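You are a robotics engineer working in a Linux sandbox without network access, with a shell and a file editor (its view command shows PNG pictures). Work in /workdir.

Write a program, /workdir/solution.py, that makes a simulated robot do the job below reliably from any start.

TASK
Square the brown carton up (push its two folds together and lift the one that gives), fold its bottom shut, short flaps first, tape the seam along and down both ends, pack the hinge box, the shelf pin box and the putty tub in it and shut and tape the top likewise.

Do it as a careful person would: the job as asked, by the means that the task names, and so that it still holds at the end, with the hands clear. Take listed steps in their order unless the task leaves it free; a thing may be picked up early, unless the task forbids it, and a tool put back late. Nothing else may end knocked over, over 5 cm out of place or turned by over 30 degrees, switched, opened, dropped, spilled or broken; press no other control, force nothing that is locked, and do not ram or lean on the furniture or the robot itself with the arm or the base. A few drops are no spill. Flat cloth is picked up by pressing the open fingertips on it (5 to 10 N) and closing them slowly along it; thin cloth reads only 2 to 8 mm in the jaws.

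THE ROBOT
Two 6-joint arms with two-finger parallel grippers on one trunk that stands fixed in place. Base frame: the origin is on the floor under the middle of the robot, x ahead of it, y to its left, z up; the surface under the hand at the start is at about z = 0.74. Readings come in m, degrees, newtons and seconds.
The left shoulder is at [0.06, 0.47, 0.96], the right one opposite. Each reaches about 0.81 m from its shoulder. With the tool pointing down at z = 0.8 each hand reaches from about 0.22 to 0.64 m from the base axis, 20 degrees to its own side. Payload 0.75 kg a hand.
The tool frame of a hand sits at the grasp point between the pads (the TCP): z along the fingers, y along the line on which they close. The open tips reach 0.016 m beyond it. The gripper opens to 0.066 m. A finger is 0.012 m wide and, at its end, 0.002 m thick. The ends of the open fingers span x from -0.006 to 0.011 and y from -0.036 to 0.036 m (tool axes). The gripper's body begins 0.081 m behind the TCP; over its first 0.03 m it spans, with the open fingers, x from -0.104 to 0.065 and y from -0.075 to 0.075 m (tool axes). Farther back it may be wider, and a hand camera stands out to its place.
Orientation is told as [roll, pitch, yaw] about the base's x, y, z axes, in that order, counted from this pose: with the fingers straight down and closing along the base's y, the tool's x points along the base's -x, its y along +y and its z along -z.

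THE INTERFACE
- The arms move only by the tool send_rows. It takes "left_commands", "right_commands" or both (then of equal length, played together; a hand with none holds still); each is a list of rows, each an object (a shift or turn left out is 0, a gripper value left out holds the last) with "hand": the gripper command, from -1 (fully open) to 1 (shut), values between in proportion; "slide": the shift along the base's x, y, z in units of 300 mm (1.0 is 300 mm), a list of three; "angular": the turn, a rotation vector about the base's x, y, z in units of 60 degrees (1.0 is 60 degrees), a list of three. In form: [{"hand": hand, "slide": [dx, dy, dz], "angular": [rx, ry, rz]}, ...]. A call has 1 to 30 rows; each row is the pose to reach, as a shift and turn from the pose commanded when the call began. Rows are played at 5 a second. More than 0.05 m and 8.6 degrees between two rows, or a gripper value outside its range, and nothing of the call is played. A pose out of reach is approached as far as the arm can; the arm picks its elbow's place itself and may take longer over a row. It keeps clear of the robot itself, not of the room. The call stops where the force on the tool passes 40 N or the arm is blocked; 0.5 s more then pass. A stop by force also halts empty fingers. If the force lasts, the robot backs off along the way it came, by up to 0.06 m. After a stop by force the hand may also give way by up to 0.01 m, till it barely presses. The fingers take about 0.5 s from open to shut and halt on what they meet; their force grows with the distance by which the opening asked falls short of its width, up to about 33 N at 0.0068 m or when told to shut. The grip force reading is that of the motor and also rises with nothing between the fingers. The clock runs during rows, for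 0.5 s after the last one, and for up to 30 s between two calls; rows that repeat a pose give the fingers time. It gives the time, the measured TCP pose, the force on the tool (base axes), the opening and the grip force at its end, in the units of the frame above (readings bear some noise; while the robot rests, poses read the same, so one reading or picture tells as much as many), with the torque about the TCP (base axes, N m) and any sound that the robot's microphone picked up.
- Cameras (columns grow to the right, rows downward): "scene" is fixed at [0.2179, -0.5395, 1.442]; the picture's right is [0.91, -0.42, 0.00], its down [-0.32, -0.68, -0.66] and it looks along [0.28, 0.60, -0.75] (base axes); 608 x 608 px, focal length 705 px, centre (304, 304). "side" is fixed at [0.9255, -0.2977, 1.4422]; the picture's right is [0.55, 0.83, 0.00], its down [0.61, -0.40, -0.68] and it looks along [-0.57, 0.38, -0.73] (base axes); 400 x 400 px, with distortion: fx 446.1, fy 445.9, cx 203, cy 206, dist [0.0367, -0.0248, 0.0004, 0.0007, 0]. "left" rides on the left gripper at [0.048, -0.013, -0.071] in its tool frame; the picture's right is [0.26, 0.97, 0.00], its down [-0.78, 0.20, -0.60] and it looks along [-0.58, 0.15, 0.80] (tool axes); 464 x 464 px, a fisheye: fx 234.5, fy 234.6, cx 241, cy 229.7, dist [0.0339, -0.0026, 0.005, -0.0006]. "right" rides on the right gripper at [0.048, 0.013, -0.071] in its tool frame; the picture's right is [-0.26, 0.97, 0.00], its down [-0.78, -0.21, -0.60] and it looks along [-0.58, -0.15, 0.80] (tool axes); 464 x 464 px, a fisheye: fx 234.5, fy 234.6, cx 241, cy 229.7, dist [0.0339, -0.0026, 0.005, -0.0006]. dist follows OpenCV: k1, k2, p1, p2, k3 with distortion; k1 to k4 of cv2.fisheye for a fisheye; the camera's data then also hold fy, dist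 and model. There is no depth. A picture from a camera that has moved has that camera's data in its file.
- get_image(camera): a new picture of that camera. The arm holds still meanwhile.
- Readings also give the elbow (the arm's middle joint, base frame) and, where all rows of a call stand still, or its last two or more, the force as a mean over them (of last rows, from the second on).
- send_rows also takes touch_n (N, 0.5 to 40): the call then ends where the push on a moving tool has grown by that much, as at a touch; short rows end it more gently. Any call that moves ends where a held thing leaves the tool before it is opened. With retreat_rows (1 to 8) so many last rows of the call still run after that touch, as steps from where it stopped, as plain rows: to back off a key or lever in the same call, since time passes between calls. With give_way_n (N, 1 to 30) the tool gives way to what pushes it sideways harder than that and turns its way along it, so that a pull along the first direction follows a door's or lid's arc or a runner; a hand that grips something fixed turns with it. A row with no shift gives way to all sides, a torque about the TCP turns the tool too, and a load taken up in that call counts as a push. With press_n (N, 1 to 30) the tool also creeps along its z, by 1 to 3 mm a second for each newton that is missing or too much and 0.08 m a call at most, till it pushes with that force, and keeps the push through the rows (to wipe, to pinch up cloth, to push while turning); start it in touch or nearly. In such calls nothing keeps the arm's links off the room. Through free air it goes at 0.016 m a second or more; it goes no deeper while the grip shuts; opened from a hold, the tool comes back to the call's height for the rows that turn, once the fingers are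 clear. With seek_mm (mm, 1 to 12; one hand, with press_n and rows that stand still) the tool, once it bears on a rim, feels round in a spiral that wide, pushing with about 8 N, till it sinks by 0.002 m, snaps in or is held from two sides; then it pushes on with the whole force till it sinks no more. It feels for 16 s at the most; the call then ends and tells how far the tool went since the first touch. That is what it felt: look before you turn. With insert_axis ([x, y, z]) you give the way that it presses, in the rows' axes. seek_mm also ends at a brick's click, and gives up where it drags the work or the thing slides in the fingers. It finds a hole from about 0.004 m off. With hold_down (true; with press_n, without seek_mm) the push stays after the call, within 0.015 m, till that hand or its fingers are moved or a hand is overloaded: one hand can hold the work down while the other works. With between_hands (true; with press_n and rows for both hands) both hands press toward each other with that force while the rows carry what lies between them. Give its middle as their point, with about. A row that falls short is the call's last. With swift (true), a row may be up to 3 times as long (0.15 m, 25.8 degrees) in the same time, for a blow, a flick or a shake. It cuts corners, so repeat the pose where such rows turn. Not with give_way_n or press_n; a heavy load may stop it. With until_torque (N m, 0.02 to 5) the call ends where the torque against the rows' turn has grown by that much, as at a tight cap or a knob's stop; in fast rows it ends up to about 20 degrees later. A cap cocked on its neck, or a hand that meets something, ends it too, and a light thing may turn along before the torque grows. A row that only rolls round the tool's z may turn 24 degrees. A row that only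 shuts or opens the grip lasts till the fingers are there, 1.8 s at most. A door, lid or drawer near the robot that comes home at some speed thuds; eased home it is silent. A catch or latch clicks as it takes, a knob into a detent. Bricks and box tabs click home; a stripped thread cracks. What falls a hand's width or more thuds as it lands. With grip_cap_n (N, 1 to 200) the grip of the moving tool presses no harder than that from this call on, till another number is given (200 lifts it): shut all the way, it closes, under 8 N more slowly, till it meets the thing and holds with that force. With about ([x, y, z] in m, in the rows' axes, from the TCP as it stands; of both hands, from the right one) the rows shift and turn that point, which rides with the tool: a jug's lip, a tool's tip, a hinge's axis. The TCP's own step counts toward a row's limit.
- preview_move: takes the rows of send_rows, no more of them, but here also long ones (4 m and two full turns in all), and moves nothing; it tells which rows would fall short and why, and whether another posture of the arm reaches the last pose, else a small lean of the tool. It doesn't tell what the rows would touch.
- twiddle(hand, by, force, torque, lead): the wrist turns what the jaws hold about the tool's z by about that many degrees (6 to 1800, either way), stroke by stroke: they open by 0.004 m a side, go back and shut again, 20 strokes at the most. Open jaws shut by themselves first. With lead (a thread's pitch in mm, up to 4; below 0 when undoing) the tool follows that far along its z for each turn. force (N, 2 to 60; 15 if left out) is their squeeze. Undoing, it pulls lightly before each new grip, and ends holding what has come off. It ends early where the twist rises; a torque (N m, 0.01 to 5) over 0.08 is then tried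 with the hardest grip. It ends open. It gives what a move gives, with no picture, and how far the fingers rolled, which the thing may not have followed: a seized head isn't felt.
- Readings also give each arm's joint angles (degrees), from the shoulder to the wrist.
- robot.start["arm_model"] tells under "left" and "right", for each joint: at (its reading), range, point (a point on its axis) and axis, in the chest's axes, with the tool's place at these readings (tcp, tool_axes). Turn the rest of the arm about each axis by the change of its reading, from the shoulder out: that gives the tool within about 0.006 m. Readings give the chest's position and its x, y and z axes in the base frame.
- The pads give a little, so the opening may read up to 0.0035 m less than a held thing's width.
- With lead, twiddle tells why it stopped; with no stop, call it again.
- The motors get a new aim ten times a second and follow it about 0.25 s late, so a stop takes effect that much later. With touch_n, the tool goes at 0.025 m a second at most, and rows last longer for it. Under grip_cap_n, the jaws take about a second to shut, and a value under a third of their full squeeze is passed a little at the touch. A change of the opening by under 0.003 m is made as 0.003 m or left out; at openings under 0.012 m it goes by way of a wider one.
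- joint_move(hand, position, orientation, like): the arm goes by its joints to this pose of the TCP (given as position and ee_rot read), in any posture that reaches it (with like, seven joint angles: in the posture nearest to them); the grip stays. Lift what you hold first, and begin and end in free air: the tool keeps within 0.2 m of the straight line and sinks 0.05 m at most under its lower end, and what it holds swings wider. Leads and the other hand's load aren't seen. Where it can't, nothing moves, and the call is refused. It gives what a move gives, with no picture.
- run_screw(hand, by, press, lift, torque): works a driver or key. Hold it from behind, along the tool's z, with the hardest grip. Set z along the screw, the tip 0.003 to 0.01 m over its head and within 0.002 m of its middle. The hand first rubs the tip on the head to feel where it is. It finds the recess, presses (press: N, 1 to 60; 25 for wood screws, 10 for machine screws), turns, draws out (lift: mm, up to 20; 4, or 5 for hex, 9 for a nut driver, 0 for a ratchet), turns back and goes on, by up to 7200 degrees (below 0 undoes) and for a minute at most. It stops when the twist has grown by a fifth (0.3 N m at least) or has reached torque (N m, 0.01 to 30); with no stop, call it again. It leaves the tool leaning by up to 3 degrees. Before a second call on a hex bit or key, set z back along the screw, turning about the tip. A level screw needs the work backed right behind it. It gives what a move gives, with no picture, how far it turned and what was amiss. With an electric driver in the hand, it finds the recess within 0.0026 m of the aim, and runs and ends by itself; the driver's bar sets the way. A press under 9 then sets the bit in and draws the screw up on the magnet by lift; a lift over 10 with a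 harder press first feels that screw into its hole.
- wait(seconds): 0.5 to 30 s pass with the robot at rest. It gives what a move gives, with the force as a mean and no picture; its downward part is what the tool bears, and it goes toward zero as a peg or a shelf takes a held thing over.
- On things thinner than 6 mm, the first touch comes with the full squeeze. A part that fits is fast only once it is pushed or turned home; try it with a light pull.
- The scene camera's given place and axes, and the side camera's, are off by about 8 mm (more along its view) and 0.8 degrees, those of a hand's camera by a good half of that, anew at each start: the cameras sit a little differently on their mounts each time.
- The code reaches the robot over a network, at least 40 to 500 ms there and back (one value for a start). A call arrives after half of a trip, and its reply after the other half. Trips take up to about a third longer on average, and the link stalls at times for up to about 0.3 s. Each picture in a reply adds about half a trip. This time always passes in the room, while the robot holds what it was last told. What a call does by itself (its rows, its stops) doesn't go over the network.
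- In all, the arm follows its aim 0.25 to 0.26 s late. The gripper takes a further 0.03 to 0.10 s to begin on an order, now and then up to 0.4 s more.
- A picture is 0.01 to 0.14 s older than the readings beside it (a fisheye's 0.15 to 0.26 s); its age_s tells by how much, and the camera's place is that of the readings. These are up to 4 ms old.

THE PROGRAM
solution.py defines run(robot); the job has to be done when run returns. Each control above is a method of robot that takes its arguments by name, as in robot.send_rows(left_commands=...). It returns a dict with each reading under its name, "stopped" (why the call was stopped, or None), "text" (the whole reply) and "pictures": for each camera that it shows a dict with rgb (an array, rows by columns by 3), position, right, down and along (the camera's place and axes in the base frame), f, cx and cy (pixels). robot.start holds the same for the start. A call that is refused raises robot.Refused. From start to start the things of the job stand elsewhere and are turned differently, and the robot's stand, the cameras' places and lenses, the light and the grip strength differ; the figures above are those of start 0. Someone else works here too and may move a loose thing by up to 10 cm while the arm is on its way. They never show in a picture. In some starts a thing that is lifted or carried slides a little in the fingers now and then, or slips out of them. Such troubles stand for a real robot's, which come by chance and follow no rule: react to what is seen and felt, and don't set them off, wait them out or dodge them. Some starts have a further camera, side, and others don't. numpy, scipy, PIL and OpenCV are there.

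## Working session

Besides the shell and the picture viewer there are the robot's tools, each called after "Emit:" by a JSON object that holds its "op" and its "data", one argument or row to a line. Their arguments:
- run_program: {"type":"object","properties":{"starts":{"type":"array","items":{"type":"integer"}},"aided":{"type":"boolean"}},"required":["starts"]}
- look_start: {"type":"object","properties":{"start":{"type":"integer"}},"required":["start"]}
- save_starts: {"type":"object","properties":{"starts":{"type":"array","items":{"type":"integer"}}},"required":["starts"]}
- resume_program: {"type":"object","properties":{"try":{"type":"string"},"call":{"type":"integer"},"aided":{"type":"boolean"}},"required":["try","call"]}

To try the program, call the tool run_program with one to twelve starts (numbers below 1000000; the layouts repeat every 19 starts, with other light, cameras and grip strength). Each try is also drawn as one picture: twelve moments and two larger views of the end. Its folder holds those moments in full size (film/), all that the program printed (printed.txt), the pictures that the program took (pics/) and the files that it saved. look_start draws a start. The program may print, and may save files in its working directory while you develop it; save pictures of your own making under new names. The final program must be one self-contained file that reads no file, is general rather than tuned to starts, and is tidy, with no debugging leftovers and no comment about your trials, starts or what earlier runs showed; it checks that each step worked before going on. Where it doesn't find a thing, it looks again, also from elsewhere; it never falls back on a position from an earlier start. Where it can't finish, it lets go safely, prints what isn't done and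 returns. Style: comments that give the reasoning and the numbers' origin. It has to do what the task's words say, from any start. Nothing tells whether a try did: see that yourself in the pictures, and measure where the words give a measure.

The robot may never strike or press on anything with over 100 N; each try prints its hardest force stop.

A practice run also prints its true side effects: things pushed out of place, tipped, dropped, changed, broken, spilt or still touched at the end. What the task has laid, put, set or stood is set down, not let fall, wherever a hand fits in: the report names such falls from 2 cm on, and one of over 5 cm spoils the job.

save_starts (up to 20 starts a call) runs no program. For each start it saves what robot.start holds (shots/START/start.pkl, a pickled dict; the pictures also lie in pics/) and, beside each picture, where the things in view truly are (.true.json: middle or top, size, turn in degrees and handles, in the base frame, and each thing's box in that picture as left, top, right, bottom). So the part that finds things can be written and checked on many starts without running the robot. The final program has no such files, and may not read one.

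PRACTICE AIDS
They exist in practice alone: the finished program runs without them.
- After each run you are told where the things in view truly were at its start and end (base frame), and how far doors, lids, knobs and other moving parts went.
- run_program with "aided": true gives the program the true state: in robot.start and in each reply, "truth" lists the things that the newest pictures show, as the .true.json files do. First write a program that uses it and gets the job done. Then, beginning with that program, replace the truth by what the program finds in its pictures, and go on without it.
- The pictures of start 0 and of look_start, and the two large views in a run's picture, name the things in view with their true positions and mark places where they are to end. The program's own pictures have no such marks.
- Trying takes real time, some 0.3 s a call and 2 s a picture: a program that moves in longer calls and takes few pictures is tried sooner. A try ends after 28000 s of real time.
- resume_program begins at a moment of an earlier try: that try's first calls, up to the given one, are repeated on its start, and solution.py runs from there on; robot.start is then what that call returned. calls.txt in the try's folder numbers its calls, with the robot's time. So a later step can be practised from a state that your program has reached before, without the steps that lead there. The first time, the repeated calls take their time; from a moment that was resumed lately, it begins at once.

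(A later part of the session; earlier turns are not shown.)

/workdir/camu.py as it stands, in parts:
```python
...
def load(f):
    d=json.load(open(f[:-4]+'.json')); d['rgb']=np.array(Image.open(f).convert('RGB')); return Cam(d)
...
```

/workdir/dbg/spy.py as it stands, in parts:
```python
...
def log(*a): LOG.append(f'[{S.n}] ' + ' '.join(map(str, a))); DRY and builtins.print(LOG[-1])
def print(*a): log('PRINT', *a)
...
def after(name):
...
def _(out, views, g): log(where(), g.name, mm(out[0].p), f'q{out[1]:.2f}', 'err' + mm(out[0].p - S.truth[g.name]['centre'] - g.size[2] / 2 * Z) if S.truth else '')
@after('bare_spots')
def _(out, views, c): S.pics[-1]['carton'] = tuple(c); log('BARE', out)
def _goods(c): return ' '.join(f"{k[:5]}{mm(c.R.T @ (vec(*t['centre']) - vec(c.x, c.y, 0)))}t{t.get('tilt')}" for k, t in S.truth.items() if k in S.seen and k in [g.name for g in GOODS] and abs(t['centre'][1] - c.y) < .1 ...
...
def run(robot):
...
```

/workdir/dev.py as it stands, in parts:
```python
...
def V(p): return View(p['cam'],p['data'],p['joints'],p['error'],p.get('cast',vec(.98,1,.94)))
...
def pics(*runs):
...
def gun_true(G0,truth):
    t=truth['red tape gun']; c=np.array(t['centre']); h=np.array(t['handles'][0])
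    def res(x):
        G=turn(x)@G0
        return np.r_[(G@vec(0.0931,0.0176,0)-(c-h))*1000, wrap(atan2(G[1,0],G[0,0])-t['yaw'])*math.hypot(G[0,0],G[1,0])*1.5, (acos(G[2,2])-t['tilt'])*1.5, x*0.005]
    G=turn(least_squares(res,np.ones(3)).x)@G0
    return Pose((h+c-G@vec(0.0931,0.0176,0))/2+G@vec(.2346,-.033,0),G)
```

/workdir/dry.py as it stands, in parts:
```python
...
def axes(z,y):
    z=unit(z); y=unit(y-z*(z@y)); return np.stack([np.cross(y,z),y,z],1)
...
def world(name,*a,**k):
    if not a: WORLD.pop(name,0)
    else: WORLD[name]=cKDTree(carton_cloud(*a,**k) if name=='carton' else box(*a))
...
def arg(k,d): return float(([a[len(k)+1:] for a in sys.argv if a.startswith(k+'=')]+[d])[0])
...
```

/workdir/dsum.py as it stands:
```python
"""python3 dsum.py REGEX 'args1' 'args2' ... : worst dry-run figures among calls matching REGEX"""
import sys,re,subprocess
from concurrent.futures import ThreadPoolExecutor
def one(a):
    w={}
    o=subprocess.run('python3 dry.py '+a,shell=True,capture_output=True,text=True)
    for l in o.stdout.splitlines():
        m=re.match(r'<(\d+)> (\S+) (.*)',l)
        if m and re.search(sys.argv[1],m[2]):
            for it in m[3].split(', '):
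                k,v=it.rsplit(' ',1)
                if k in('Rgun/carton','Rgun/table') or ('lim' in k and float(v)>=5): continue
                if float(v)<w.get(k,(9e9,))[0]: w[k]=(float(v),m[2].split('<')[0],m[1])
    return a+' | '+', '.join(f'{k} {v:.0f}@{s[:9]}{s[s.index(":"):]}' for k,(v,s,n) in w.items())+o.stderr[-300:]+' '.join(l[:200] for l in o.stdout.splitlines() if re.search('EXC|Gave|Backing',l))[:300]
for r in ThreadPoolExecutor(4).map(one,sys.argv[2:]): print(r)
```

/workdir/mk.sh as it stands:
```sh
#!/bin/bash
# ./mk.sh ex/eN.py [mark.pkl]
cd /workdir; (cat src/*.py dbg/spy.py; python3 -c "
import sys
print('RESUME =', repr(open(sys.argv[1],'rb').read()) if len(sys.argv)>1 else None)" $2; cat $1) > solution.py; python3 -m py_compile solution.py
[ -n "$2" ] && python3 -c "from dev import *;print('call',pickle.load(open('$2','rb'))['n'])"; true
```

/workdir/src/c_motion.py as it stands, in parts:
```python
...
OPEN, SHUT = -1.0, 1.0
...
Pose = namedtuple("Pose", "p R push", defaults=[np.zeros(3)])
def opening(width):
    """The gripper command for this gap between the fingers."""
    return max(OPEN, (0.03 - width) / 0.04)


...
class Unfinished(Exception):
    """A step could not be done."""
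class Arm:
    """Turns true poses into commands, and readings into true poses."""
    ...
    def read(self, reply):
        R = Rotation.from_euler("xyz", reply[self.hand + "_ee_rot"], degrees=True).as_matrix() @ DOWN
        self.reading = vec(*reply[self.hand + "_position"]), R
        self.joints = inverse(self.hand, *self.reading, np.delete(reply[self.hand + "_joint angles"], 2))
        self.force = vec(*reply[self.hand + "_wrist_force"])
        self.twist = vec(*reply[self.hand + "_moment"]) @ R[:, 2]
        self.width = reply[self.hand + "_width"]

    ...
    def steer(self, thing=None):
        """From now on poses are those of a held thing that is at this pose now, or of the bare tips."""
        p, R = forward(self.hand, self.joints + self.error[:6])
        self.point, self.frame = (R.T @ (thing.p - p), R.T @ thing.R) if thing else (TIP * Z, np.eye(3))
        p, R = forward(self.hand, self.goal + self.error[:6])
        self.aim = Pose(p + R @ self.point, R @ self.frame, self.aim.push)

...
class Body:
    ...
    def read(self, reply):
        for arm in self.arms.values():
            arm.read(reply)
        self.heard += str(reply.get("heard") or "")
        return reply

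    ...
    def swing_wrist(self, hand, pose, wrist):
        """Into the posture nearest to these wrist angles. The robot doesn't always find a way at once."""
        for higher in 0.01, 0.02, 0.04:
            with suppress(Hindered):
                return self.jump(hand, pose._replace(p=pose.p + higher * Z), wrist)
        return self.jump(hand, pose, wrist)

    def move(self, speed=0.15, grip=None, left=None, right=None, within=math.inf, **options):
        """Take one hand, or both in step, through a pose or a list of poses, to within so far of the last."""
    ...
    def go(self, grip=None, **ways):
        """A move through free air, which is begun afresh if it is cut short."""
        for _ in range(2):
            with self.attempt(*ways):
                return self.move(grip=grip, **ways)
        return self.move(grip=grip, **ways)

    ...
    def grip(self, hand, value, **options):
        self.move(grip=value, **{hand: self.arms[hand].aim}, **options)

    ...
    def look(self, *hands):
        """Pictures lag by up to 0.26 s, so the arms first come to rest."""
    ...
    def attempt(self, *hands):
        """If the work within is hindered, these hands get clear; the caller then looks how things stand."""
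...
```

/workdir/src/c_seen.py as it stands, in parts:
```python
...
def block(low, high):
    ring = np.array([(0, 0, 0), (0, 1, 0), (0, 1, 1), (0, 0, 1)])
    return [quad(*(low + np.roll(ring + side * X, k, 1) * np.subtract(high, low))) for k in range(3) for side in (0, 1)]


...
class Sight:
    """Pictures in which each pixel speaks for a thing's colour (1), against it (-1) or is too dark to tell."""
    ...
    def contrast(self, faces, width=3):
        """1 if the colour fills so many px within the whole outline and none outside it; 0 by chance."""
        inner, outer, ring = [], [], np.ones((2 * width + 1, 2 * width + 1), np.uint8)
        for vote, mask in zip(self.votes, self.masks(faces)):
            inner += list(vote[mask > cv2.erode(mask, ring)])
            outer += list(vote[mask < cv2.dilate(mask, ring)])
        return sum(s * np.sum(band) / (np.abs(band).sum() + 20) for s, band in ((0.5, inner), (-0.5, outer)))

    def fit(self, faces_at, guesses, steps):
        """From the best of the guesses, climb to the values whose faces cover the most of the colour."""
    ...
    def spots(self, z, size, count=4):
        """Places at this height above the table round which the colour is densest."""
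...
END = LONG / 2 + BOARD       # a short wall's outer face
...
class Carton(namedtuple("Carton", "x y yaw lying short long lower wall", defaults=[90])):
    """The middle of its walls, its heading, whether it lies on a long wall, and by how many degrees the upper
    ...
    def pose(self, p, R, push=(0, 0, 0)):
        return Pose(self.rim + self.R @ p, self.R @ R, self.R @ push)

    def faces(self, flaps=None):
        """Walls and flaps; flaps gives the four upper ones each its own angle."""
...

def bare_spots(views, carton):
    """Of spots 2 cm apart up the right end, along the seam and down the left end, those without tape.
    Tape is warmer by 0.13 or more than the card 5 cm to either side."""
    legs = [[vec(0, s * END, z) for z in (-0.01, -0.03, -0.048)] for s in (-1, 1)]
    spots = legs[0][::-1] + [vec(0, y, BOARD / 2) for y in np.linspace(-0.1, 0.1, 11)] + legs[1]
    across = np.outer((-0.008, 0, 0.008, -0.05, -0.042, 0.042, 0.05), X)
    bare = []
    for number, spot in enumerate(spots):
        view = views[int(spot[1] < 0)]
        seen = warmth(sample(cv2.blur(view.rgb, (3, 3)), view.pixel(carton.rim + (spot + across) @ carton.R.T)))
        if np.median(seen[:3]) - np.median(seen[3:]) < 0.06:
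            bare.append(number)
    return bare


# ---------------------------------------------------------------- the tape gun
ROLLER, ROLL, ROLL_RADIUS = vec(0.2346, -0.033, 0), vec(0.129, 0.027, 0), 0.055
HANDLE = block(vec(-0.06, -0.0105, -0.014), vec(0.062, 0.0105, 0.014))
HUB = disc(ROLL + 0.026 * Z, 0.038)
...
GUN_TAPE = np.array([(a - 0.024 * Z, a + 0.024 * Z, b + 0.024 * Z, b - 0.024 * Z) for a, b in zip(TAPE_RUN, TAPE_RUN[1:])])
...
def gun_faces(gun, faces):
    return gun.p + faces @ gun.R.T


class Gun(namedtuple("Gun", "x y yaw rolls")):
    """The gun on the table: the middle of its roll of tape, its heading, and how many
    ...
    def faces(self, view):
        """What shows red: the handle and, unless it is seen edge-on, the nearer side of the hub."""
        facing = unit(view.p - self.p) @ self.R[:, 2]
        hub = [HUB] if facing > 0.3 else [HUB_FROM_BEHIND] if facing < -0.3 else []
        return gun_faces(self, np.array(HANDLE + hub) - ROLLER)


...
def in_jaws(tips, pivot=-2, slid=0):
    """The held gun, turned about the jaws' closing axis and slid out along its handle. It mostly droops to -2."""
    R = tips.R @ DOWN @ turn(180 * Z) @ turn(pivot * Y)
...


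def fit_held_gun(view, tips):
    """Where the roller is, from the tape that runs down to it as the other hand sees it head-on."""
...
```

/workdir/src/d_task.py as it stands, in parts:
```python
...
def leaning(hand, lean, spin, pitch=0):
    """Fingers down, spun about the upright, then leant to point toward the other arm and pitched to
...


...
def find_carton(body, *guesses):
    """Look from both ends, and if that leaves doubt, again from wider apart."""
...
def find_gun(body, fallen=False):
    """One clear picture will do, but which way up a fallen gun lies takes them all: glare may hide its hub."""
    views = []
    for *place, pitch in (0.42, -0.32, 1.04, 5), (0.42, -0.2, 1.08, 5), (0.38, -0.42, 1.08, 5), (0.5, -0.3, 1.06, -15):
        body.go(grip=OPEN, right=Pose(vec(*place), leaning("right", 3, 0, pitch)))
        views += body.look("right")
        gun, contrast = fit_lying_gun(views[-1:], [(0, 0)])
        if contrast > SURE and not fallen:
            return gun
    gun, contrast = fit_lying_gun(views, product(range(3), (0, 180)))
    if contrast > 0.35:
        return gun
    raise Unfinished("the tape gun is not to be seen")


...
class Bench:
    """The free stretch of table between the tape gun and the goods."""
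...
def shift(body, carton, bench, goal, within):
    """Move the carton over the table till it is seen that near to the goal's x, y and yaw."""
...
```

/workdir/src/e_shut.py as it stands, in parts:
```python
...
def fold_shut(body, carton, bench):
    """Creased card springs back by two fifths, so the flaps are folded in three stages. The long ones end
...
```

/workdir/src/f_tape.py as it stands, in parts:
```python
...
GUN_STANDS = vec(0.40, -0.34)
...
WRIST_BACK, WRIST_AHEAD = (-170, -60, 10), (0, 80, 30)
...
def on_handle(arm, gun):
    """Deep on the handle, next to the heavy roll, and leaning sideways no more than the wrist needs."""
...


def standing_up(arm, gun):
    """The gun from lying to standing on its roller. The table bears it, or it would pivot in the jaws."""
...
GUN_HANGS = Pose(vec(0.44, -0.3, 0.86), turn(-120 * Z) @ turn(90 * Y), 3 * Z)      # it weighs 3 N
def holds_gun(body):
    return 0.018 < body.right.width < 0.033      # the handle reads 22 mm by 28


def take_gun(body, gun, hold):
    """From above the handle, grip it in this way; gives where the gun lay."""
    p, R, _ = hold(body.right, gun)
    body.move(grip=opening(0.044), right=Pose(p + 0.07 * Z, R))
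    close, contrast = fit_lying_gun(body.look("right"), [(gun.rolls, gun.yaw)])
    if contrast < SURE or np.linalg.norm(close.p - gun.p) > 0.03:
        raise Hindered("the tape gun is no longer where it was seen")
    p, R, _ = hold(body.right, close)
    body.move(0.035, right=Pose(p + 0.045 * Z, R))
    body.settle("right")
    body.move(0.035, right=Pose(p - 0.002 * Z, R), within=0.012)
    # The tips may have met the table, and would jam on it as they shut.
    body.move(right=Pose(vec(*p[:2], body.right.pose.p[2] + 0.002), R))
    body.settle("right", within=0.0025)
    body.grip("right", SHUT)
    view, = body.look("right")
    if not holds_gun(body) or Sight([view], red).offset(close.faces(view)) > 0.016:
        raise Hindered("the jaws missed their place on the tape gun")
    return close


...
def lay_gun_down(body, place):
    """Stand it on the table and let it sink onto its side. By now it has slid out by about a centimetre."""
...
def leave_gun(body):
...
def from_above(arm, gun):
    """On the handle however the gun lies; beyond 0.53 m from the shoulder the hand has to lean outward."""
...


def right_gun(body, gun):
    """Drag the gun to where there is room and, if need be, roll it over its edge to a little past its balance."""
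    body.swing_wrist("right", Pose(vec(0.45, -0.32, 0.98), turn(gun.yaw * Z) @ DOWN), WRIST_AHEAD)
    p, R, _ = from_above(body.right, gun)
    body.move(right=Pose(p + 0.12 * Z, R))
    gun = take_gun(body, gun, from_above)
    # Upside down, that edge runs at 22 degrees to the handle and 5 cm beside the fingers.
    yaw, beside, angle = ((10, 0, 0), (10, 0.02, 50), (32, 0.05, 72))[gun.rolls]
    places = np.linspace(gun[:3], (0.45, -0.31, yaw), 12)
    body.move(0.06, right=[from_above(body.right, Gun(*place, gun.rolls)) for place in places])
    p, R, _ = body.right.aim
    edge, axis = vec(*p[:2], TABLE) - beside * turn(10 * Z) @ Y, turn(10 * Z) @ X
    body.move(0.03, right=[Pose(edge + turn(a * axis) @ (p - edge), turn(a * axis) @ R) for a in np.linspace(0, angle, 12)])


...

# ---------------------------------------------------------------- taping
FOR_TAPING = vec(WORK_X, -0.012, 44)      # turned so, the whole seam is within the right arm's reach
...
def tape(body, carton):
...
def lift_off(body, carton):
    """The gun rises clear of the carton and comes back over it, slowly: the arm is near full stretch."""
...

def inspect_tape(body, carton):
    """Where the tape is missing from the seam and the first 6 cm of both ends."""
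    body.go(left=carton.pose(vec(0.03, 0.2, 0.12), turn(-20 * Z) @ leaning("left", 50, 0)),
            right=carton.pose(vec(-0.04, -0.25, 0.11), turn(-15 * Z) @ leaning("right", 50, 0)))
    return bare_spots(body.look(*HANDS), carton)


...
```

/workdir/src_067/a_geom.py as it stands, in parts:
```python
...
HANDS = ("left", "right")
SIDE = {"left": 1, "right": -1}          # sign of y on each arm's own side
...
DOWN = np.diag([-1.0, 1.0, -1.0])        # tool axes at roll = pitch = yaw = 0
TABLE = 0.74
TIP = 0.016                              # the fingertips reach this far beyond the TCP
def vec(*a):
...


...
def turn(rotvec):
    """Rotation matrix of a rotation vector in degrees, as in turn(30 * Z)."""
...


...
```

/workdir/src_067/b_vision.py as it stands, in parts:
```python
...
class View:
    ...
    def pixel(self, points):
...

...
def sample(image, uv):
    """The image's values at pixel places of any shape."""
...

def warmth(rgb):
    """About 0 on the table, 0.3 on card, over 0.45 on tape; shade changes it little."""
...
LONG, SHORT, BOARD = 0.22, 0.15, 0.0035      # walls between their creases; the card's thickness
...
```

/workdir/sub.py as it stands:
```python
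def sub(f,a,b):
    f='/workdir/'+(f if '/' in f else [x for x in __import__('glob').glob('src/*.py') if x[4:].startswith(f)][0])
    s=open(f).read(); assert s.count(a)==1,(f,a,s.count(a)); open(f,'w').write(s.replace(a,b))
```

View /workdir/v/a.png

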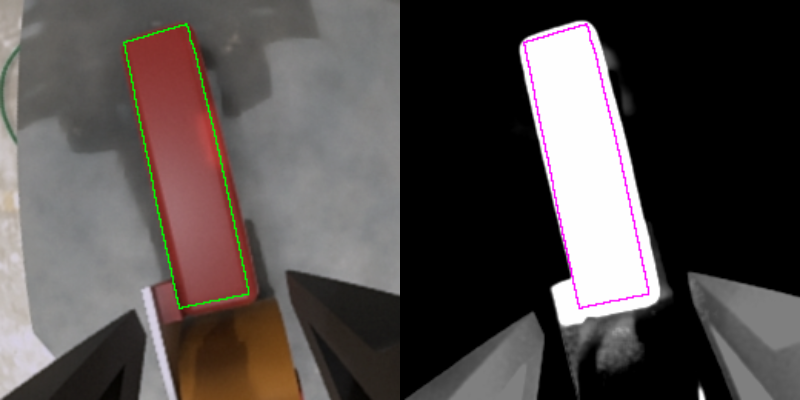

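```bash
cd /workdir && cat > e.py <<'E'
from sub import sub
import re
sub('c_s','block(vec(-0.06, -0.0105, -0.014), vec(0.062, 0.0105, 0.014))','block(vec(-0.061, -0.0105, -0.0165), vec(0.063, 0.0105, 0.0165))')
sub('f_','0.018 < body.right.width < 0.033      # the handle reads 22 mm by 28','0.018 < body.right.width < 0.039      # the handle measures 22 mm by 34')
sub('f_','''    body.move(grip=opening(0.044), right=Pose(p + 0.07 * Z, R))''','''    body.move(grip=opening(0.058 if gun.rolls == 1 else 0.044), right=Pose(p + 0.07 * Z, R))''')
s=open('src/f_tape.py').read()
a=s.index('def right_gun'); b=s.index('# ---------------------------------------------------------------- taping')
s=s[:a]+'''def drag_gun(body, gun, place):
    body.swing_wrist("right", Pose(vec(0.45, -0.32, 0.98), turn(gun.yaw * Z) @ DOWN), WRIST_AHEAD)
    p, R, _ = from_above(body.right, gun)
    body.move(right=Pose(p + 0.12 * Z, R))
    gun = take_gun(body, gun, from_above)
    body.move(0.06, right=[from_above(body.right, Gun(*step, gun.rolls)) for step in np.linspace(gun[:3], place, 12)])


def roll_gun_over(body, gun):
    """A quarter turn toward its right side up, about the edge that it rests on, where there is room for it."""
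    # Upside down, that edge runs at 22 degrees to the handle and 5 cm beside the fingers.
    askew, beside, past_balance = (0, 0.02, 50) if gun.rolls == 1 else (22, 0.05, 74)
    drag_gun(body, gun, (0.44, -0.28, 10 + askew))
    (p, R, _), heading = body.right.aim, turn(10 * Z)
    edge = vec(*p[:2], TABLE) - beside * heading @ Y
    tilts = [turn(angle * heading @ X) for angle in np.linspace(0, past_balance, 12)]
    body.move(0.03, right=[Pose(edge + tilt @ (p - edge), tilt @ R) for tilt in tilts])
    # The handle sinks onto the lower finger, which then swings out from under it.
    body.grip("right", OPEN)
    body.move(0.03, right=Pose(edge + turn(90 * heading @ X) @ (p + TIP * Z - edge), heading @ DOWN))


def put_gun_back(body, bench, fallen):
    """Till it is seen in its place, within half of the 5 cm and 30 degrees allowed."""
    for _ in range(9):
        gun = find_gun(body, fallen)
        if not gun.rolls and math.dist(gun[:2], bench.gun[:2]) < 0.025 and abs(gun.yaw - bench.gun.yaw) < 15:
            return
        with body.attempt():
            if gun.rolls:
                fallen = True
                roll_gun_over(body, gun)
            else:
                drag_gun(body, gun, bench.gun[:3])
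        leave_gun(body)
    raise Unfinished("the tape gun does not go back in its place")


def fetch_gun(body, bench):
    """Grip the gun for use; gives where it lay."""
    for _ in range(6):
        gun = find_gun(body)
        with body.attempt():
            p, R, _ = on_handle(body.right, gun)
            body.swing_wrist("right", Pose(p + 0.16 * Z, turn(10 * X) @ R), WRIST_BACK)
            return take_gun(body, gun, on_handle)
        leave_gun(body)
    raise Unfinished("the tape gun cannot be taken up")


'''+s[b:]
a=s.index('def inspect_tape')
s=s[:a]+'''def is_taped(body, carton):
    """Seen from both sides, as the hands are now, the tape is on the seam only if the flaps lie flat.
    From close by, it has to cover all of the seam and the first 5 cm of both ends."""
    if any(np.mean(on_tape(view, carton, SEAM)) < 0.6 for view in body.look(*HANDS)):
        return False
    body.go(left=carton.pose(vec(0.03, 0.2, 0.12), turn(-20 * Z) @ leaning("left", 50, 0)),
            right=carton.pose(vec(-0.04, -0.25, 0.11), turn(-15 * Z) @ leaning("right", 50, 0)))
    return all(on_tape(view, carton, LEFT_HALF * (1, SIDE[view.hand], 1)).all() for view in body.look(*HANDS))


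def seal(body, carton, bench):
    for _ in range(7):
        carton = shift(body, fold_shut(body, carton, bench), bench, FOR_TAPING, (0.045, 0.022, 4))
        gun = fetch_gun(body, bench)
        with body.attempt():
            body.right.steer(gun)
            body.move(0.08, right=standing_up(body.right, gun))
            tape(body, carton)
        lift_off(body, carton)
        lay_gun_down(body, bench.gun)
        fallen = not holds_gun(body)
        leave_gun(body)
        put_gun_back(body, bench, fallen)
        carton = find_carton(body, carton._replace(short=90, long=90), carton)
        if is_taped(body, carton):
            return carton._replace(short=90, long=90)
    raise Unfinished("the tape does not cover the whole seam")


'''
open('src/f_tape.py','w').write(s)
s=open('src/c_seen.py').read()
a=s.index('def bare_spots'); b=s.index('# ---------------------------------------------------------------- the tape gun')
s=s[:a]+'''# Spots 2 cm apart that the tape has to cover, in the carton's axes.
SEAM = np.linspace((0, -0.1, BOARD / 2), (0, 0.1, BOARD / 2), 11)
LEFT_HALF = np.r_[SEAM[5:], np.linspace((0, END, -0.01), (0, END, -0.048), 3)]


def on_tape(view, carton, spots):
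    """For each spot: tape is warmer by 0.13 or more than the card 5 cm to either side; half of that decides."""
    across = spots[:, None] + np.outer((-0.008, 0, 0.008, -0.05, -0.042, 0.042, 0.05), X)
    seen = warmth(sample(cv2.blur(view.rgb, (3, 3)), view.pixel(carton.rim + across @ carton.R.T)))
    return np.median(seen[:, :3], 1) - np.median(seen[:, 3:], 1) > 0.06


'''+s[b:]
open('src/c_seen.py','w').write(s)
E
python3 e.py; python3 t43.py 2>&1 | head -1; python3 t33.py 065 066 064; echo; python3 t35.py | grep true | sed 's/np.float..//g' | cut -c1-200; sed -n 30,200p dry.py | cut -c1-260
```

```text
493 2 0.59 0.79; 523 2 0.79 0.87; 551 2 0.72 0.84; 581 2 0.77 0.88; 611 2 0.76 0.86; 641 2 0.77 0.88; 670 1 0.66 0.8; 690 1 0.74 0.8; 710 1 0.68 0.81; 
97 median q 0.8 time 0.1

054_start8 (300, 303, 306) true [ 0.42 -0.19  0.77] -3.0 176 -> (Gun(x=(0.451655623955177), y=(-0.20079453191585045), yaw=(-0.8728963963722833), rolls=2), (0.55733484))
065_start8 (25, 28) true [ 0.39 -0.3   0.77] -6.0 0 -> (Gun(x=(0.4294710984358183), y=(-0.2924649009595751), yaw=(-6.525136895575713), rolls=0), (0.6766459))
065_start8 (352, 355) true [ 0.4  -0.3   0.77] -6.0 0 -> (Gun(x=(0.4394639119232516), y=(-0.29771106021258376), yaw=(-6.508085184895492), rolls=0), (0.63750815))
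066_start16 (423, 426, 429) true [ 0.57 -0.29  0.79] 119.0 90 -> (Gun(x=(0.5539474349570939), y=(-0.2527317936911072), yaw=(119.18953101279897), rolls=1), (0.79174536))
WORLD={}
def world(name,*a,**k):
    if not a: WORLD.pop(name,0)
    else: WORLD[name]=cKDTree(carton_cloud(*a,**k) if name=='carton' else box(*a))
GYAW=float(([a[2:] for a in sys.argv if a[:2]=='g=']+[8])[0]); FLATC=vec(.38,float(([a[2:] for a in sys.argv if a[:2]=='y=']+[-.02])[0]),0); import warnings; warnings.simplefilter('ignore')
world('goods',(.22,FLATC[1]+.279,.74),(.56,.46,.792)); world('roll',(.3,-.45,.74),(.5,FLATC[1]-.213,.798))
lg={}; W={'left':.066,'right':.066}; last={}
def note(k,v,lim):
    if v<lim: lg[k]=min(lg.get(k,9e9),v)
def check(a,pose):
    q0=a.goal; out=_cf(a,pose); q=a.goal; h=a.hand[0].upper()
    qc=inverse(a.hand,*out,q)
    note(h+' elbow',min(q[2],qc[2]),42); note(h+' q6',abs(q[4]),10); note(h+' -step',-np.abs(q-q0).max()*(not fake.jumping),-22)
    for i,m in enumerate(np.minimum(q-JOINT_MIN,JOINT_MAX-q)):
        if i!=2: note(f'{h} lim{(1,2,4,5,6,7)[i]}',m,9)
    fake.clouds[a.hand].append(copy.copy(a))
    return out
Arm.command_for=check
class Fake:
    Refused=RuntimeError; jumping=False
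    def __init__(s): s.start=pickle.load(open('shots/0/start.pkl','rb')); s.clouds={h:[] for h in HANDS}; s.t=0; s.start['truth']=None
    def reply(s,arms=None):
        r={'stopped':None}
        for h in HANDS:
            q=arms[h]['goal'] if arms else S.body.arms[h].goal; p,R=forward(h,q)
            r.update({h+'_position':p,h+'_ee_rot':Rotation.from_matrix(R@DOWN).as_euler('xyz',degrees=True),h+'_joint angles':np.insert(q,2,0),h+'_wrist_force':[0,0,0],h+'_moment':R[:,2]*getattr(s,'M',0),h+'_width':max(W[h],getattr(s,'held',0)*(h=='left'))})
        return r
    def scan(s):
        n=max(map(len,s.clouds.values())); s.t+=n/5+.7
        for i in sorted({*range(0,n,2),n-1}):
            C={h:cloud(s.clouds[h][i] if len(s.clouds[h])>i else S.body.arms[h],W[h]) for h in HANDS}
            T=cKDTree(np.concatenate(list(C['right'].values())))
            for k,P in C['left'].items(): note('hands:'+k,T.query(P,distance_upper_bound=.03)[0].min()*1000,22)
            for h in HANDS:
                if not s.clouds[h]: continue
                for k,P in C[h].items():
                    t=h[0].upper()+k+'/'
                    if k!='finger': note(t+'table',(P[:,2].min()-TABLE)*1000,12)
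                    note(t+'plate',np.maximum(P[:,0]-.17,P[:,2]-.83).min()*1000,12)
                    note(t+'placard',np.maximum(.61+(P[:,2]-.74)*.3-P[:,0],np.maximum(abs(P[:,1])-.26,P[:,2]-1.02)).min()*1000,12)
                    for w,T in WORLD.items():
                        if k!='finger' and not (k=='gun' and (w=='roll' or 'tape' in where(3))): note(t+w,T.query(P,distance_upper_bound=.02)[0].min()*1000,9)
        if lg or '-v' in sys.argv:
            print(f'<{S.n+1}>',where(4).split('<',2)[2],', '.join(f'{k} {v:.0f}' for k,v in lg.items()),*([h[0].upper()+i3(a.goal) for h,a in S.body.arms.items() if s.clouds[h]] if '-v' in sys.argv else []))
        lg.clear(); s.clouds={h:[] for h in HANDS}
    def send_rows(s,**k):
        for h in HANDS:
            rows=k.get(h+'_commands',[]); prev=(np.zeros(3),np.eye(3))
            for r in rows:
                now=(vec(*r['slide'])*.3,turn(vec(*r['angular'])*60))
                note(h+' -rowmm',-np.linalg.norm(now[0]-prev[0])*1000,-47); note(h+' -rowdeg',-np.linalg.norm(turn_of(now[1]@prev[1].T)),-8.2); prev=now
                if 'hand' in r: W[h]=float(np.clip(.03-.04*r['hand'],0,.066))
        s.scan(); return s.reply()
    def joint_move(s,**k): lg.pop(k['hand'][0].upper()+' -step',0); s.scan(); s.t+=3; return s.reply()
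    def wait(s,seconds): s.t+=seconds; return s.reply()
    def get_image(s,camera): return {'pictures':s.start['pictures']}
fake=Fake()
if RESUME: fake.start.update(fake.reply(pickle.loads(RESUME)['arms']))
def arg(k,d): return float(([a[len(k)+1:] for a in sys.argv if a.startswith(k+'=')]+[d])[0])
def survey(b):
    for x,y,z,*t in SURVEY: b.move(**{h: Pose(vec(x, SIDE[h] * y, z), leaning(h, *t)) for h in HANDS})
    return Carton(arg('x',.38),FLATC[1]-.075,arg('yaw',0),True,0,0,0,2)
Body.look=lambda b,*h:[None]*len(h)
class Sight:
    def __init__(s,*a): pass
    def contrast(s,*a): return 1
    def offset(s,*a): return 0
Gun.faces=lambda *a:0
def fit_carton(v,g):
    c=g[0]; k=where(2).split('<')[1].split(':')[0]; world('carton')
    if not c.lying and (c.yaw>30 or c.lower and not c.short): world('carton',c,*((90,90) if c.yaw>30 else ()))
    return c,1
fit_lying_gun=lambda v,w:(Gun(arg('gx',.43),FLATC[1]-arg('gap',.213)-.055,GYAW,0),1)
fit_held_gun=lambda v,t:(Pose(in_jaws(t,arg('piv',-2),.005).p,in_jaws(t).R),1); bare_spots=lambda *a:[]; lies_inside=lambda *a:True
def fit_good(v,g): fake.held=g.size[1]; return Pose(vec(arg('px',.43)-.085*GOODS.index(g),arg('py',.38),.752+g.size[2]),turn(arg('pyaw',90)*Z)),1
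holds_gun=lambda b:W['right']<.03
_os=on_seam
def on_seam(c,*a):
    fake.M=2*(len(a)>5 and abs(a[5])>=arg('tw',26)); return _os(c,*a)

if __name__=='__main__':
    run(fake); print('time',round(fake.t),'calls',S.n)
```

```bash
cd /workdir && cat > e.py <<'E'
from sub import sub
sub('f_','def put_gun_back(body, bench, fallen):','def put_gun_back(body, bench, fallen=False):')
sub('f_','''< 15:
            return
''','''< 15:
            return gun
''')
sub('f_','''        gun = find_gun(body)
        with body.attempt():
            p, R''','''        gun = put_gun_back(body, bench)      # someone may have moved it to where the wrist lacks the range
        with body.attempt():
            p, R''')
s=open('dry.py').read().replace("bare_spots=lambda *a:[]","on_tape=lambda *a:np.ones(3,bool)").replace("Body.look=lambda b,*h:[None]*len(h)","Body.look=lambda b,*h:[type('v',(),{'hand':k}) for k in h]\nGUN_STANDS=vec(arg('sx',GUN_STANDS[0]),arg('sy',GUN_STANDS[1])); GUN_HANGS.p[:2]=arg('hx',GUN_HANGS.p[0]),arg('hy',GUN_HANGS.p[1])"); open('dry.py','w').write(s)
s=open('dbg/spy.py').read().replace("""@after('bare_spots')
def _(out, views, c): S.pics[-1]['carton'] = tuple(c); log('BARE', out)""","""@after('on_tape')
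def _(out, v, c, spots): S.pics[-1]['carton'] = tuple(c); out.all() or log('BARE', v.hand, ''.join('.#'[int(k)] for k in out))"""); open('dbg/spy.py','w').write(s)
E
python3 e.py; ./mk.sh ex/none.py; for st in "" "sx=.40 sy=-.29 hx=.43 hy=-.26"; do python3 dsum.py 'seal:[0-9]+<job|lay_gun|^tape:2|leave' "g=-6 gx=.41 y=0.03 $st" "g=24 gx=.41 y=0.03 $st" "g=-6 gx=.49 y=-.12 $st" "g=24 gx=.49 y=-.12 $st"; done | cut -c1-420
cat > t34.py <<'E'
exec(open('dry.py').read().split("if __name__")[0])
G=Gun(*map(float,sys.argv[1].split(',')[:3]),int(sys.argv[1].split(',')[3])); fit_lying_gun=lambda v,w:(G,1)
def main(b):
    world('roll'); world('carton',Carton(.376,-.012,44,False,90,50,0)); find_gun(b); roll_gun_over(b,G) if G.rolls else drag_gun(b,G,(.41,-.25,8)); leave_gun(b)
run(fake)
E
for g in .47,-.43,148,2 .44,-.4,23,1 .38,-.25,-58,0; do echo $g; python3 t34.py $g; done
```

```text
g=-6 gx=.41 y=0.03  | 
g=24 gx=.41 y=0.03  | R lim6 2@lay_gun_d:11
g=-6 gx=.49 y=-.12  | 
g=24 gx=.49 y=-.12  | R lim6 -3@lay_gun_d:11
g=-6 gx=.41 y=0.03 sx=.40 sy=-.29 hx=.43 hy=-.26 | 
g=24 gx=.41 y=0.03 sx=.40 sy=-.29 hx=.43 hy=-.26 | R lim6 3@lay_gun_d:11
g=-6 gx=.49 y=-.12 sx=.40 sy=-.29 hx=.43 hy=-.26 | 
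g=24 gx=.49 y=-.12 sx=.40 sy=-.29 hx=.43 hy=-.26 | R lim6 -3@lay_gun_d:11
.47,-.43,148,2
<12> roll_gun_over:8<main:1 Rrail/table 2
<13> grip:1<roll_gun_over:10 Rrail/table 2
<14> roll_gun_over:11<main:1 Rrail/table 11
.44,-.4,23,1
.38,-.25,-58,0
```

```bash
cd /workdir && cat > e.py <<'E'
from sub import sub
sub('f_','vec(0.40, -0.34)','vec(0.40, -0.29)')
sub('f_','vec(0.44, -0.3, 0.86)','vec(0.43, -0.26, 0.86)')
sub('f_','(22, 0.05, 74)','(22, 0.05, 72)')
E
python3 e.py; grep -m1 find_gun runs/067_start16/log.txt; cat > ex/h1.py <<'E'
def main(b):
    bench = Bench.__new__(Bench); bench.gun = Gun(.425, -.285, 4, 0); bench.left_edge = .36
    put_gun_back(b, bench, True); log('gun back')
    seal(b, M['c'], bench); log('sealed')
E
./mk.sh ex/h1.py runs/067_start16/mark_476.pkl
```

```text
[25] find_gun:6 (427 -280) 2 r0/1 q0.75 err(5 3 0)
call 476
```

Emit:
{"op": "resume_program", "data": {
  "try": "067_start16",
  "call": 476,
  "aided": true
}}

```text
start 16: the program ran to its end; ended at 1193 s after 181 calls; force stops 0; side effects: none; picture: runs/068_start16/film.png
truly, at the start (base frame, m): brown carton middle [0.364, -0.082, 0.742], turned 90.0 degrees; hinge box middle [0.361, 0.431, 0.77], turned 73.0 degrees; brown carton inside top [0.409, -0.082, 0.818], turned 90.0 degrees; shelf pin box middle [0.448, 0.41, 0.767], turned 81.0 degrees; putty tub middle [0.531, 0.389, 0.772], turned 76.0 degrees; brown carton back top flap middle [0.274, 0.067, 0.751], turned to 0.0 degrees (shut 90.0, open 0.0); brown carton front top flap middle [0.275, -0.083, 0.742], turned to 0.0 degrees (shut 90.0, open 0.0); returns board middle [0.443, 0.411, 0.746], turned 76.0 degrees; brown carton back wall middle [0.363, 0.068, 0.751], turned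 to 178.0 degrees (shut 90.0, open 0.0); brown carton left top flap middle [0.279, -0.118, 0.748], turned to 0.0 degrees (shut 90.0, open 0.0); brown carton right top flap middle [0.278, 0.102, 0.744], turned to -0.0 degrees (shut 90.0, open 0.0); brown carton left wall middle [0.364, -0.117, 0.748], turned to 2.0 degrees (shut 90.0, open 0.0); brown carton right wall middle [0.363, 0.103, 0.744], turned to 2.0 degrees (shut 90.0, open 0.0); brown carton back bottom flap middle [0.452, 0.069, 0.751], turned to 0.0 degrees (shut 90.0, open 0.0); brown carton front bottom flap middle [0.453, -0.081, 0.742], turned to 0.0 degrees (shut 90.0, open 0.0); brown carton left bottom flap middle [0.449, -0.116, 0.748], turned to 0.0 degrees (shut 90.0, open 0.0)
truly, at the end (base frame, m): brown carton middle [0.323, -0.07, 0.792], turned 133.0 degrees; hinge box middle [0.346, 0.034, 0.765], turned -132.0 degrees; brown carton inside top [0.379, -0.018, 0.748], turned 133.0 degrees; shelf pin box middle [0.392, -0.005, 0.759], turned -137.0 degrees; putty tub middle [0.439, -0.049, 0.767], turned -176.0 degrees; brown carton right top flap middle [0.327, 0.039, 0.839], turned to 89.8 degrees (shut 90.0, open 0.0); brown carton right wall middle [0.3, 0.066, 0.792], turned to 87.6 degrees (shut 90.0, open 0.0); brown carton left top flap middle [0.426, -0.07, 0.839], turned to 89.8 degrees (shut 90.0, open 0.0); red tape gun middle [0.388, -0.302, 0.769], turned 5.0 degrees; brown carton left wall middle [0.454, -0.096, 0.792], turned to 87.6 degrees (shut 90.0, open 0.0); brown carton back top flap middle [0.403, 0.014, 0.843], turned to 90.0 degrees (shut 90.0, open 0.0); brown carton front top flap middle [0.351, -0.044, 0.843], turned to 90.1 degrees (shut 90.0, open 0.0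); brown carton right bottom flap middle [0.327, 0.039, 0.745], turned to 89.7 degrees (shut 90.0, open 0.0); brown carton left bottom flap middle [0.426, -0.07, 0.745], turned to 89.7 degrees (shut 90.0, open 0.0); brown carton back wall middle [0.43, 0.04, 0.792], turned to 92.4 degrees (shut 90.0, open 0.0); brown carton back bottom flap middle [0.403, 0.013, 0.742], turned to 90.0 degrees (shut 90.0, open 0.0)
truly, parts that move: brown carton back top flap turns from 90 (shut) to 0 (open) degrees: 0 at the start, -1.9 to 90 on the way, 90 at the end; brown carton front top flap turns from 90 (shut) to 0 (open) degrees: 0 at the start, -0.2 to 90.3 on the way, 90.1 at the end; brown carton back wall turns from 90 (shut) to 0 (open) degrees: 178 at the start, 45.8 to 178 on the way, 92.4 at the end; brown carton left top flap turns from 90 (shut) to 0 (open) degrees: 0 at the start, 0 to 101.2 on the way, 89.8 at the end; brown carton right top flap turns from 90 (shut) to 0 (open) degrees: -0 at the start, -0 to 95.1 on the way, 89.8 at the end; brown carton left wall turns from 90 (shut) to 0 (open) degrees: 2 at the start, 2 to 134.2 on the way, 87.6 at the end; brown carton right wall turns from 90 (shut) to 0 (open) degrees: 2 at the start, 2 to 134.2 on the way, 87.6 at the end; brown carton back bottom flap turns from 90 (shut) to 0 (open) degrees: 0 at the start, -0.6 to 90.3 on the way, 90 at the end
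[657] sealed
```

```bash
cd /workdir; grep -v -E "find_gun:6|  roll" runs/068_start16/log.txt | cut -c1-130; python3 t42.py 068 495 540 | grep -E "roll_gun|leave|grip"; cat > t45.py <<'E'
from dev import *
from multiprocessing import Pool
cv2.setNumThreads(1)
J=[]
for r in sys.argv[1:]:
  for D in sorted(glob.glob(f'runs/{r}*')):
    C={c['n']:c for c in pickle.load(open(D+'/calls.pkl','rb'))}
    for _,p in pics(D[5:]):
        if p['tag'].startswith('sight_gun'):
            c=C[p['n']-1]; a=Arm('right'); a.__dict__.update(c['arms']['right']); a.read(c['rep']); J.append((D[6:],p,a.tips))
def one(i):
    D,p,tips=J[i]; v=V(p); G=gun_true(in_jaws(tips).R,p['truth']); g,q=fit_held_gun(v,tips); s=Sight([v],amber)
    def pose(h): g=in_jaws(tips,*h[:2]); return Pose(g.p+h[2]*g.R[:,2],g.R)
    f=lambda h: gun_faces(pose(h),GUN_TAPE)
    h=s.fit(f,[(pv,.004,z) for pv in range(-20,21,4) for z in (-.02,0,.01)],(3,.005,.005)); g3=pose((h[0],min(h[1],.008),h[2]))
    e=lambda g:(G.R.T@(g.p-G.p))[2]*1000
    return D,p['n'],'first' in p['tag'],e(in_jaws(tips)),e(g),float(q),e(g3),float(s.contrast(f(h))),h[2]*1000
R=Pool(2).map(one,range(len(J)))
for k in (False,True):
    A=np.array([r[3:] for r in R if r[2]==k]); print(len(A),'mean',A.mean(0),'\n sd',A.std(0),'\n min',A.min(0),'\n max',A.max(0))
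for r in R:
    if r[5]<.25 or abs(r[3])>18: print(r[0],r[1],np.array(r[3:]))
E
python3 t45.py 065 066 067
```

```text
[488] find_gun:9 (472 -428) 148 r2/4 q0.45 err(3 -3 -11)
[493] take_gun:4 (479 -429) 145 r2/1 q0.59 err(11 2 -11)
[505] MOVED red tape gun (417 -344 797) (424 -355 789) t 90 grip:1<roll_gun_over:10
[506] MOVED red tape gun (424 -355 789) (416 -362 789) t 90 roll_gun_over:11<put_gun_back:9
[521] find_gun:9 (461 -347) 16 r1/4 q0.62 err(8 6 3)
[526] take_gun:4 (462 -347) 16 r1/1 q0.65 err(9 6 3)
[541] MOVED red tape gun (410 -305 791) (407 -297 769) t 0 grip:1<roll_gun_over:10
[542] MOVED red tape gun (407 -297 769) (409 -304 769) t 0 roll_gun_over:11<put_gun_back:9
[557] find_gun:9 (443 -282) 25 r0/4 q0.73 err(4 8 0)
[562] take_gun:4 (444 -283) 24 r0/1 q0.73 err(4 5 -0)
[585] find_gun:9 (428 -283) 4 r0/4 q0.74 err(4 6 0)
[585] gun back
[592] take_gun:4 (427 -287) 3 r0/1 q0.69 err(3 1 -0)
[607]     tape:5 gun moved (3 -0 15) q0.42 err(1 -3 0)
[617]     tape_up_first_end:5 gun moved (6 0 -20) q0.38 err(0 -5 1)
[650] seal:13 (373 -13) 43  s90 l90 w90 err(-3 2 0) q0.69 W=88
[657] sealed
502 drag_gun:5<roll_gun_ov tips (369 -344 756) handle (341 -371 761) c (418 -316 767) y46 t176 F (3 -1 1) w 22 
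503 drag_gun:5<roll_gun_ov tips (358 -305 757) handle (325 -327 761) c (413 -291 767) y32 t176 F (-4 -4 7) w 22 
504 roll_gun_over:8<put_gu tips (361 -350 789) handle (325 -366 781) c (417 -344 797) y17 t109 F (-3 1 -1) w 22 
505 grip:1<roll_gun_over:1 tips (362 -350 791) handle (333 -373 772) c (424 -355 789) y11 t90 F (-1 -0 0) w 66 
506 roll_gun_over:11<put_g tips (368 -379 792) handle (326 -387 772) c (416 -362 789) y15 t90 F (-5 -2 1) w 66 
536 grip:1<take_gun:14 tips (376 -372 773) handle (338 -384 769) c (423 -340 769) y17 t0 F (2 0 -1) w 22 
539 drag_gun:5<roll_gun_ov tips (355 -298 773) handle (318 -306 769) c (407 -272 769) y11 t0 F (-4 -4 5) w 22 
540 roll_gun_over:8<put_gu tips (359 -328 776) handle (321 -331 771) c (410 -305 791) y9 t49 F (-4 0 1) w 22 
42 mean [-10.95   3.31   0.44   2.85   0.47   1.62] 
 sd [7.77 5.34 0.09 5.44 0.08 4.35] 
 min [-28.34  -9.64   0.11 -11.11   0.32 -21.84] 
 max [ 5.87 16.45  0.6  15.75  0.65 10.12]
41 mean [2.35 2.42 0.43 2.17 0.47 1.04] 
 sd [6.25 4.49 0.1  4.21 0.06 5.6 ] 
 min [-16.02  -7.43   0.05  -7.25   0.29 -27.59] 
 max [15.67 13.84  0.56 12.31  0.56  8.35]
65_start13 151 [-27.48  -9.48   0.36 -11.11   0.4    6.9 ]
65_start13 224 [-20.89  -2.5    0.38  -5.78   0.44   9.19]
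66_start0 167 [-18.29   1.8    0.37   1.77   0.38   0.05]
66_start12 186 [-24.95   2.23   0.46   1.9    0.48   2.29]
66_start12 457 [-19.54   3.79   0.43   3.42   0.45   1.86]
66_start18 148 [-20.06  -3.44   0.43  -4.5    0.45   1.74]
66_start18 368 [-28.34  -9.64   0.39 -10.64   0.42   1.23]
67_start24 218 [-20.33  -7.6    0.11   3.07   0.4  -21.84]
67_start24 229 [-16.02  -5.14   0.05   4.68   0.41 -27.59]
```

```bash
cd /workdir && cat > e.py <<'E'
from sub import sub
sub('c_s','''def in_jaws(tips, pivot=-2, slid=0):
    """The held gun, turned about the jaws' closing axis and slid out along its handle. It mostly droops to -2."""
''','''def in_jaws(tips, pivot=-2, slid=0, deeper=0):
    """The held gun: turned about the jaws' closing axis (it droops to -2), slid out along its handle, and
    shifted along the fingers."""
''')
sub('c_s','vec(slid, 0.004, 0)','vec(slid, 0.004, deeper)')
sub('c_s','''    pivot, slid = sight.fit(faces, [(pivot, 0.004) for pivot in range(-20, 21, 4)], (3, 0.005))
''','''    pivot, slid, deeper = hold = sight.fit(faces, product(range(-20, 21, 4), [0.004], (-0.02, 0, 0.01)), (3, 0.005, 0.005))
''')
sub('c_s','min(slid, 0.008)).p, in_jaws(tips).R), sight.contrast(faces((pivot, slid)))','min(slid, 0.008), deeper).p, in_jaws(tips).R), sight.contrast(faces(hold))')
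sub('f_','contrast > 0.12','contrast > 0.2')
sub('f_','''    body.move(grip=opening(0.058 if gun.rolls == 1 else 0.044), right=Pose(p + 0.07 * Z, R))''','''    width = 0.034 if gun.rolls == 1 else 0.022
    body.move(grip=opening(width + 0.022), right=Pose(p + 0.07 * Z, R))''')
sub('f_','''    if not holds_gun(body) or Sight([view], red)''','''    if abs(body.right.width - width) > 0.006 or Sight([view], red)''')
sub('f_','''            if holds_gun(body):
                p, R, _ = body.right.pose
                on_table = p[2] < TABLE + 0.05
                first = np.argmax([np.trace(pose.R.T @ R) for pose in way[2:]]) + 2 if on_table else 0
                body.move(0.07, right=way[first:])
''','''            p, R, _ = body.right.pose
            on_table = p[2] < TABLE + 0.05
            reached = np.argmax([np.trace(pose.R.T @ R) for pose in way[2:]]) + 2 if on_table else 0
            if holds_gun(body) and reached < len(way) - 2:
                body.move(0.07, right=way[reached:])
''')
E
python3 e.py; ./mk.sh ex/none.py; python3 dsum.py 'catch_short' 'y=0.03' 'y=-.12' | cut -c1-500; python3 dry.py | tail -2
```

```text
y=0.03 | Backing off: the jaws missed their place on the tape gun Backing off: the jaws missed their place on the tape gun Backing off: the jaws missed their place on the tape gun Backing off: the jaws missed their place on the tape gun Backing off: the jaws missed their place on the tape gun Backing off: th
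y=-.12 | Backing off: the jaws missed their place on the tape gun Backing off: the jaws missed their place on the tape gun Backing off: the jaws missed their place on the tape gun Backing off: the jaws missed their place on the tape gun Backing off: the jaws missed their place on the tape gun Backing off: th
Gave up, as the tape gun cannot be taken up. Not done: tape the bottom; pack the hinge box; pack the shelf pin box; pack the putty tub; fold the top shut; tape the top
time 348 calls 135
```

```bash
cd /workdir && sed -i "s/getattr(s,'held',0)\*(h=='left'))/getattr(s,'held',0) if h=='left' else .022)/" dry.py; python3 dsum.py 'catch_short' 'y=0.03' 'y=-.12' | cut -c1-500; python3 dry.py | tail -2
```

```text
y=0.03 | 
y=-.12 | 
<258> withdraw:6<run:10 R elbow 34, Rbracket/placard 11
time 719 calls 258
```

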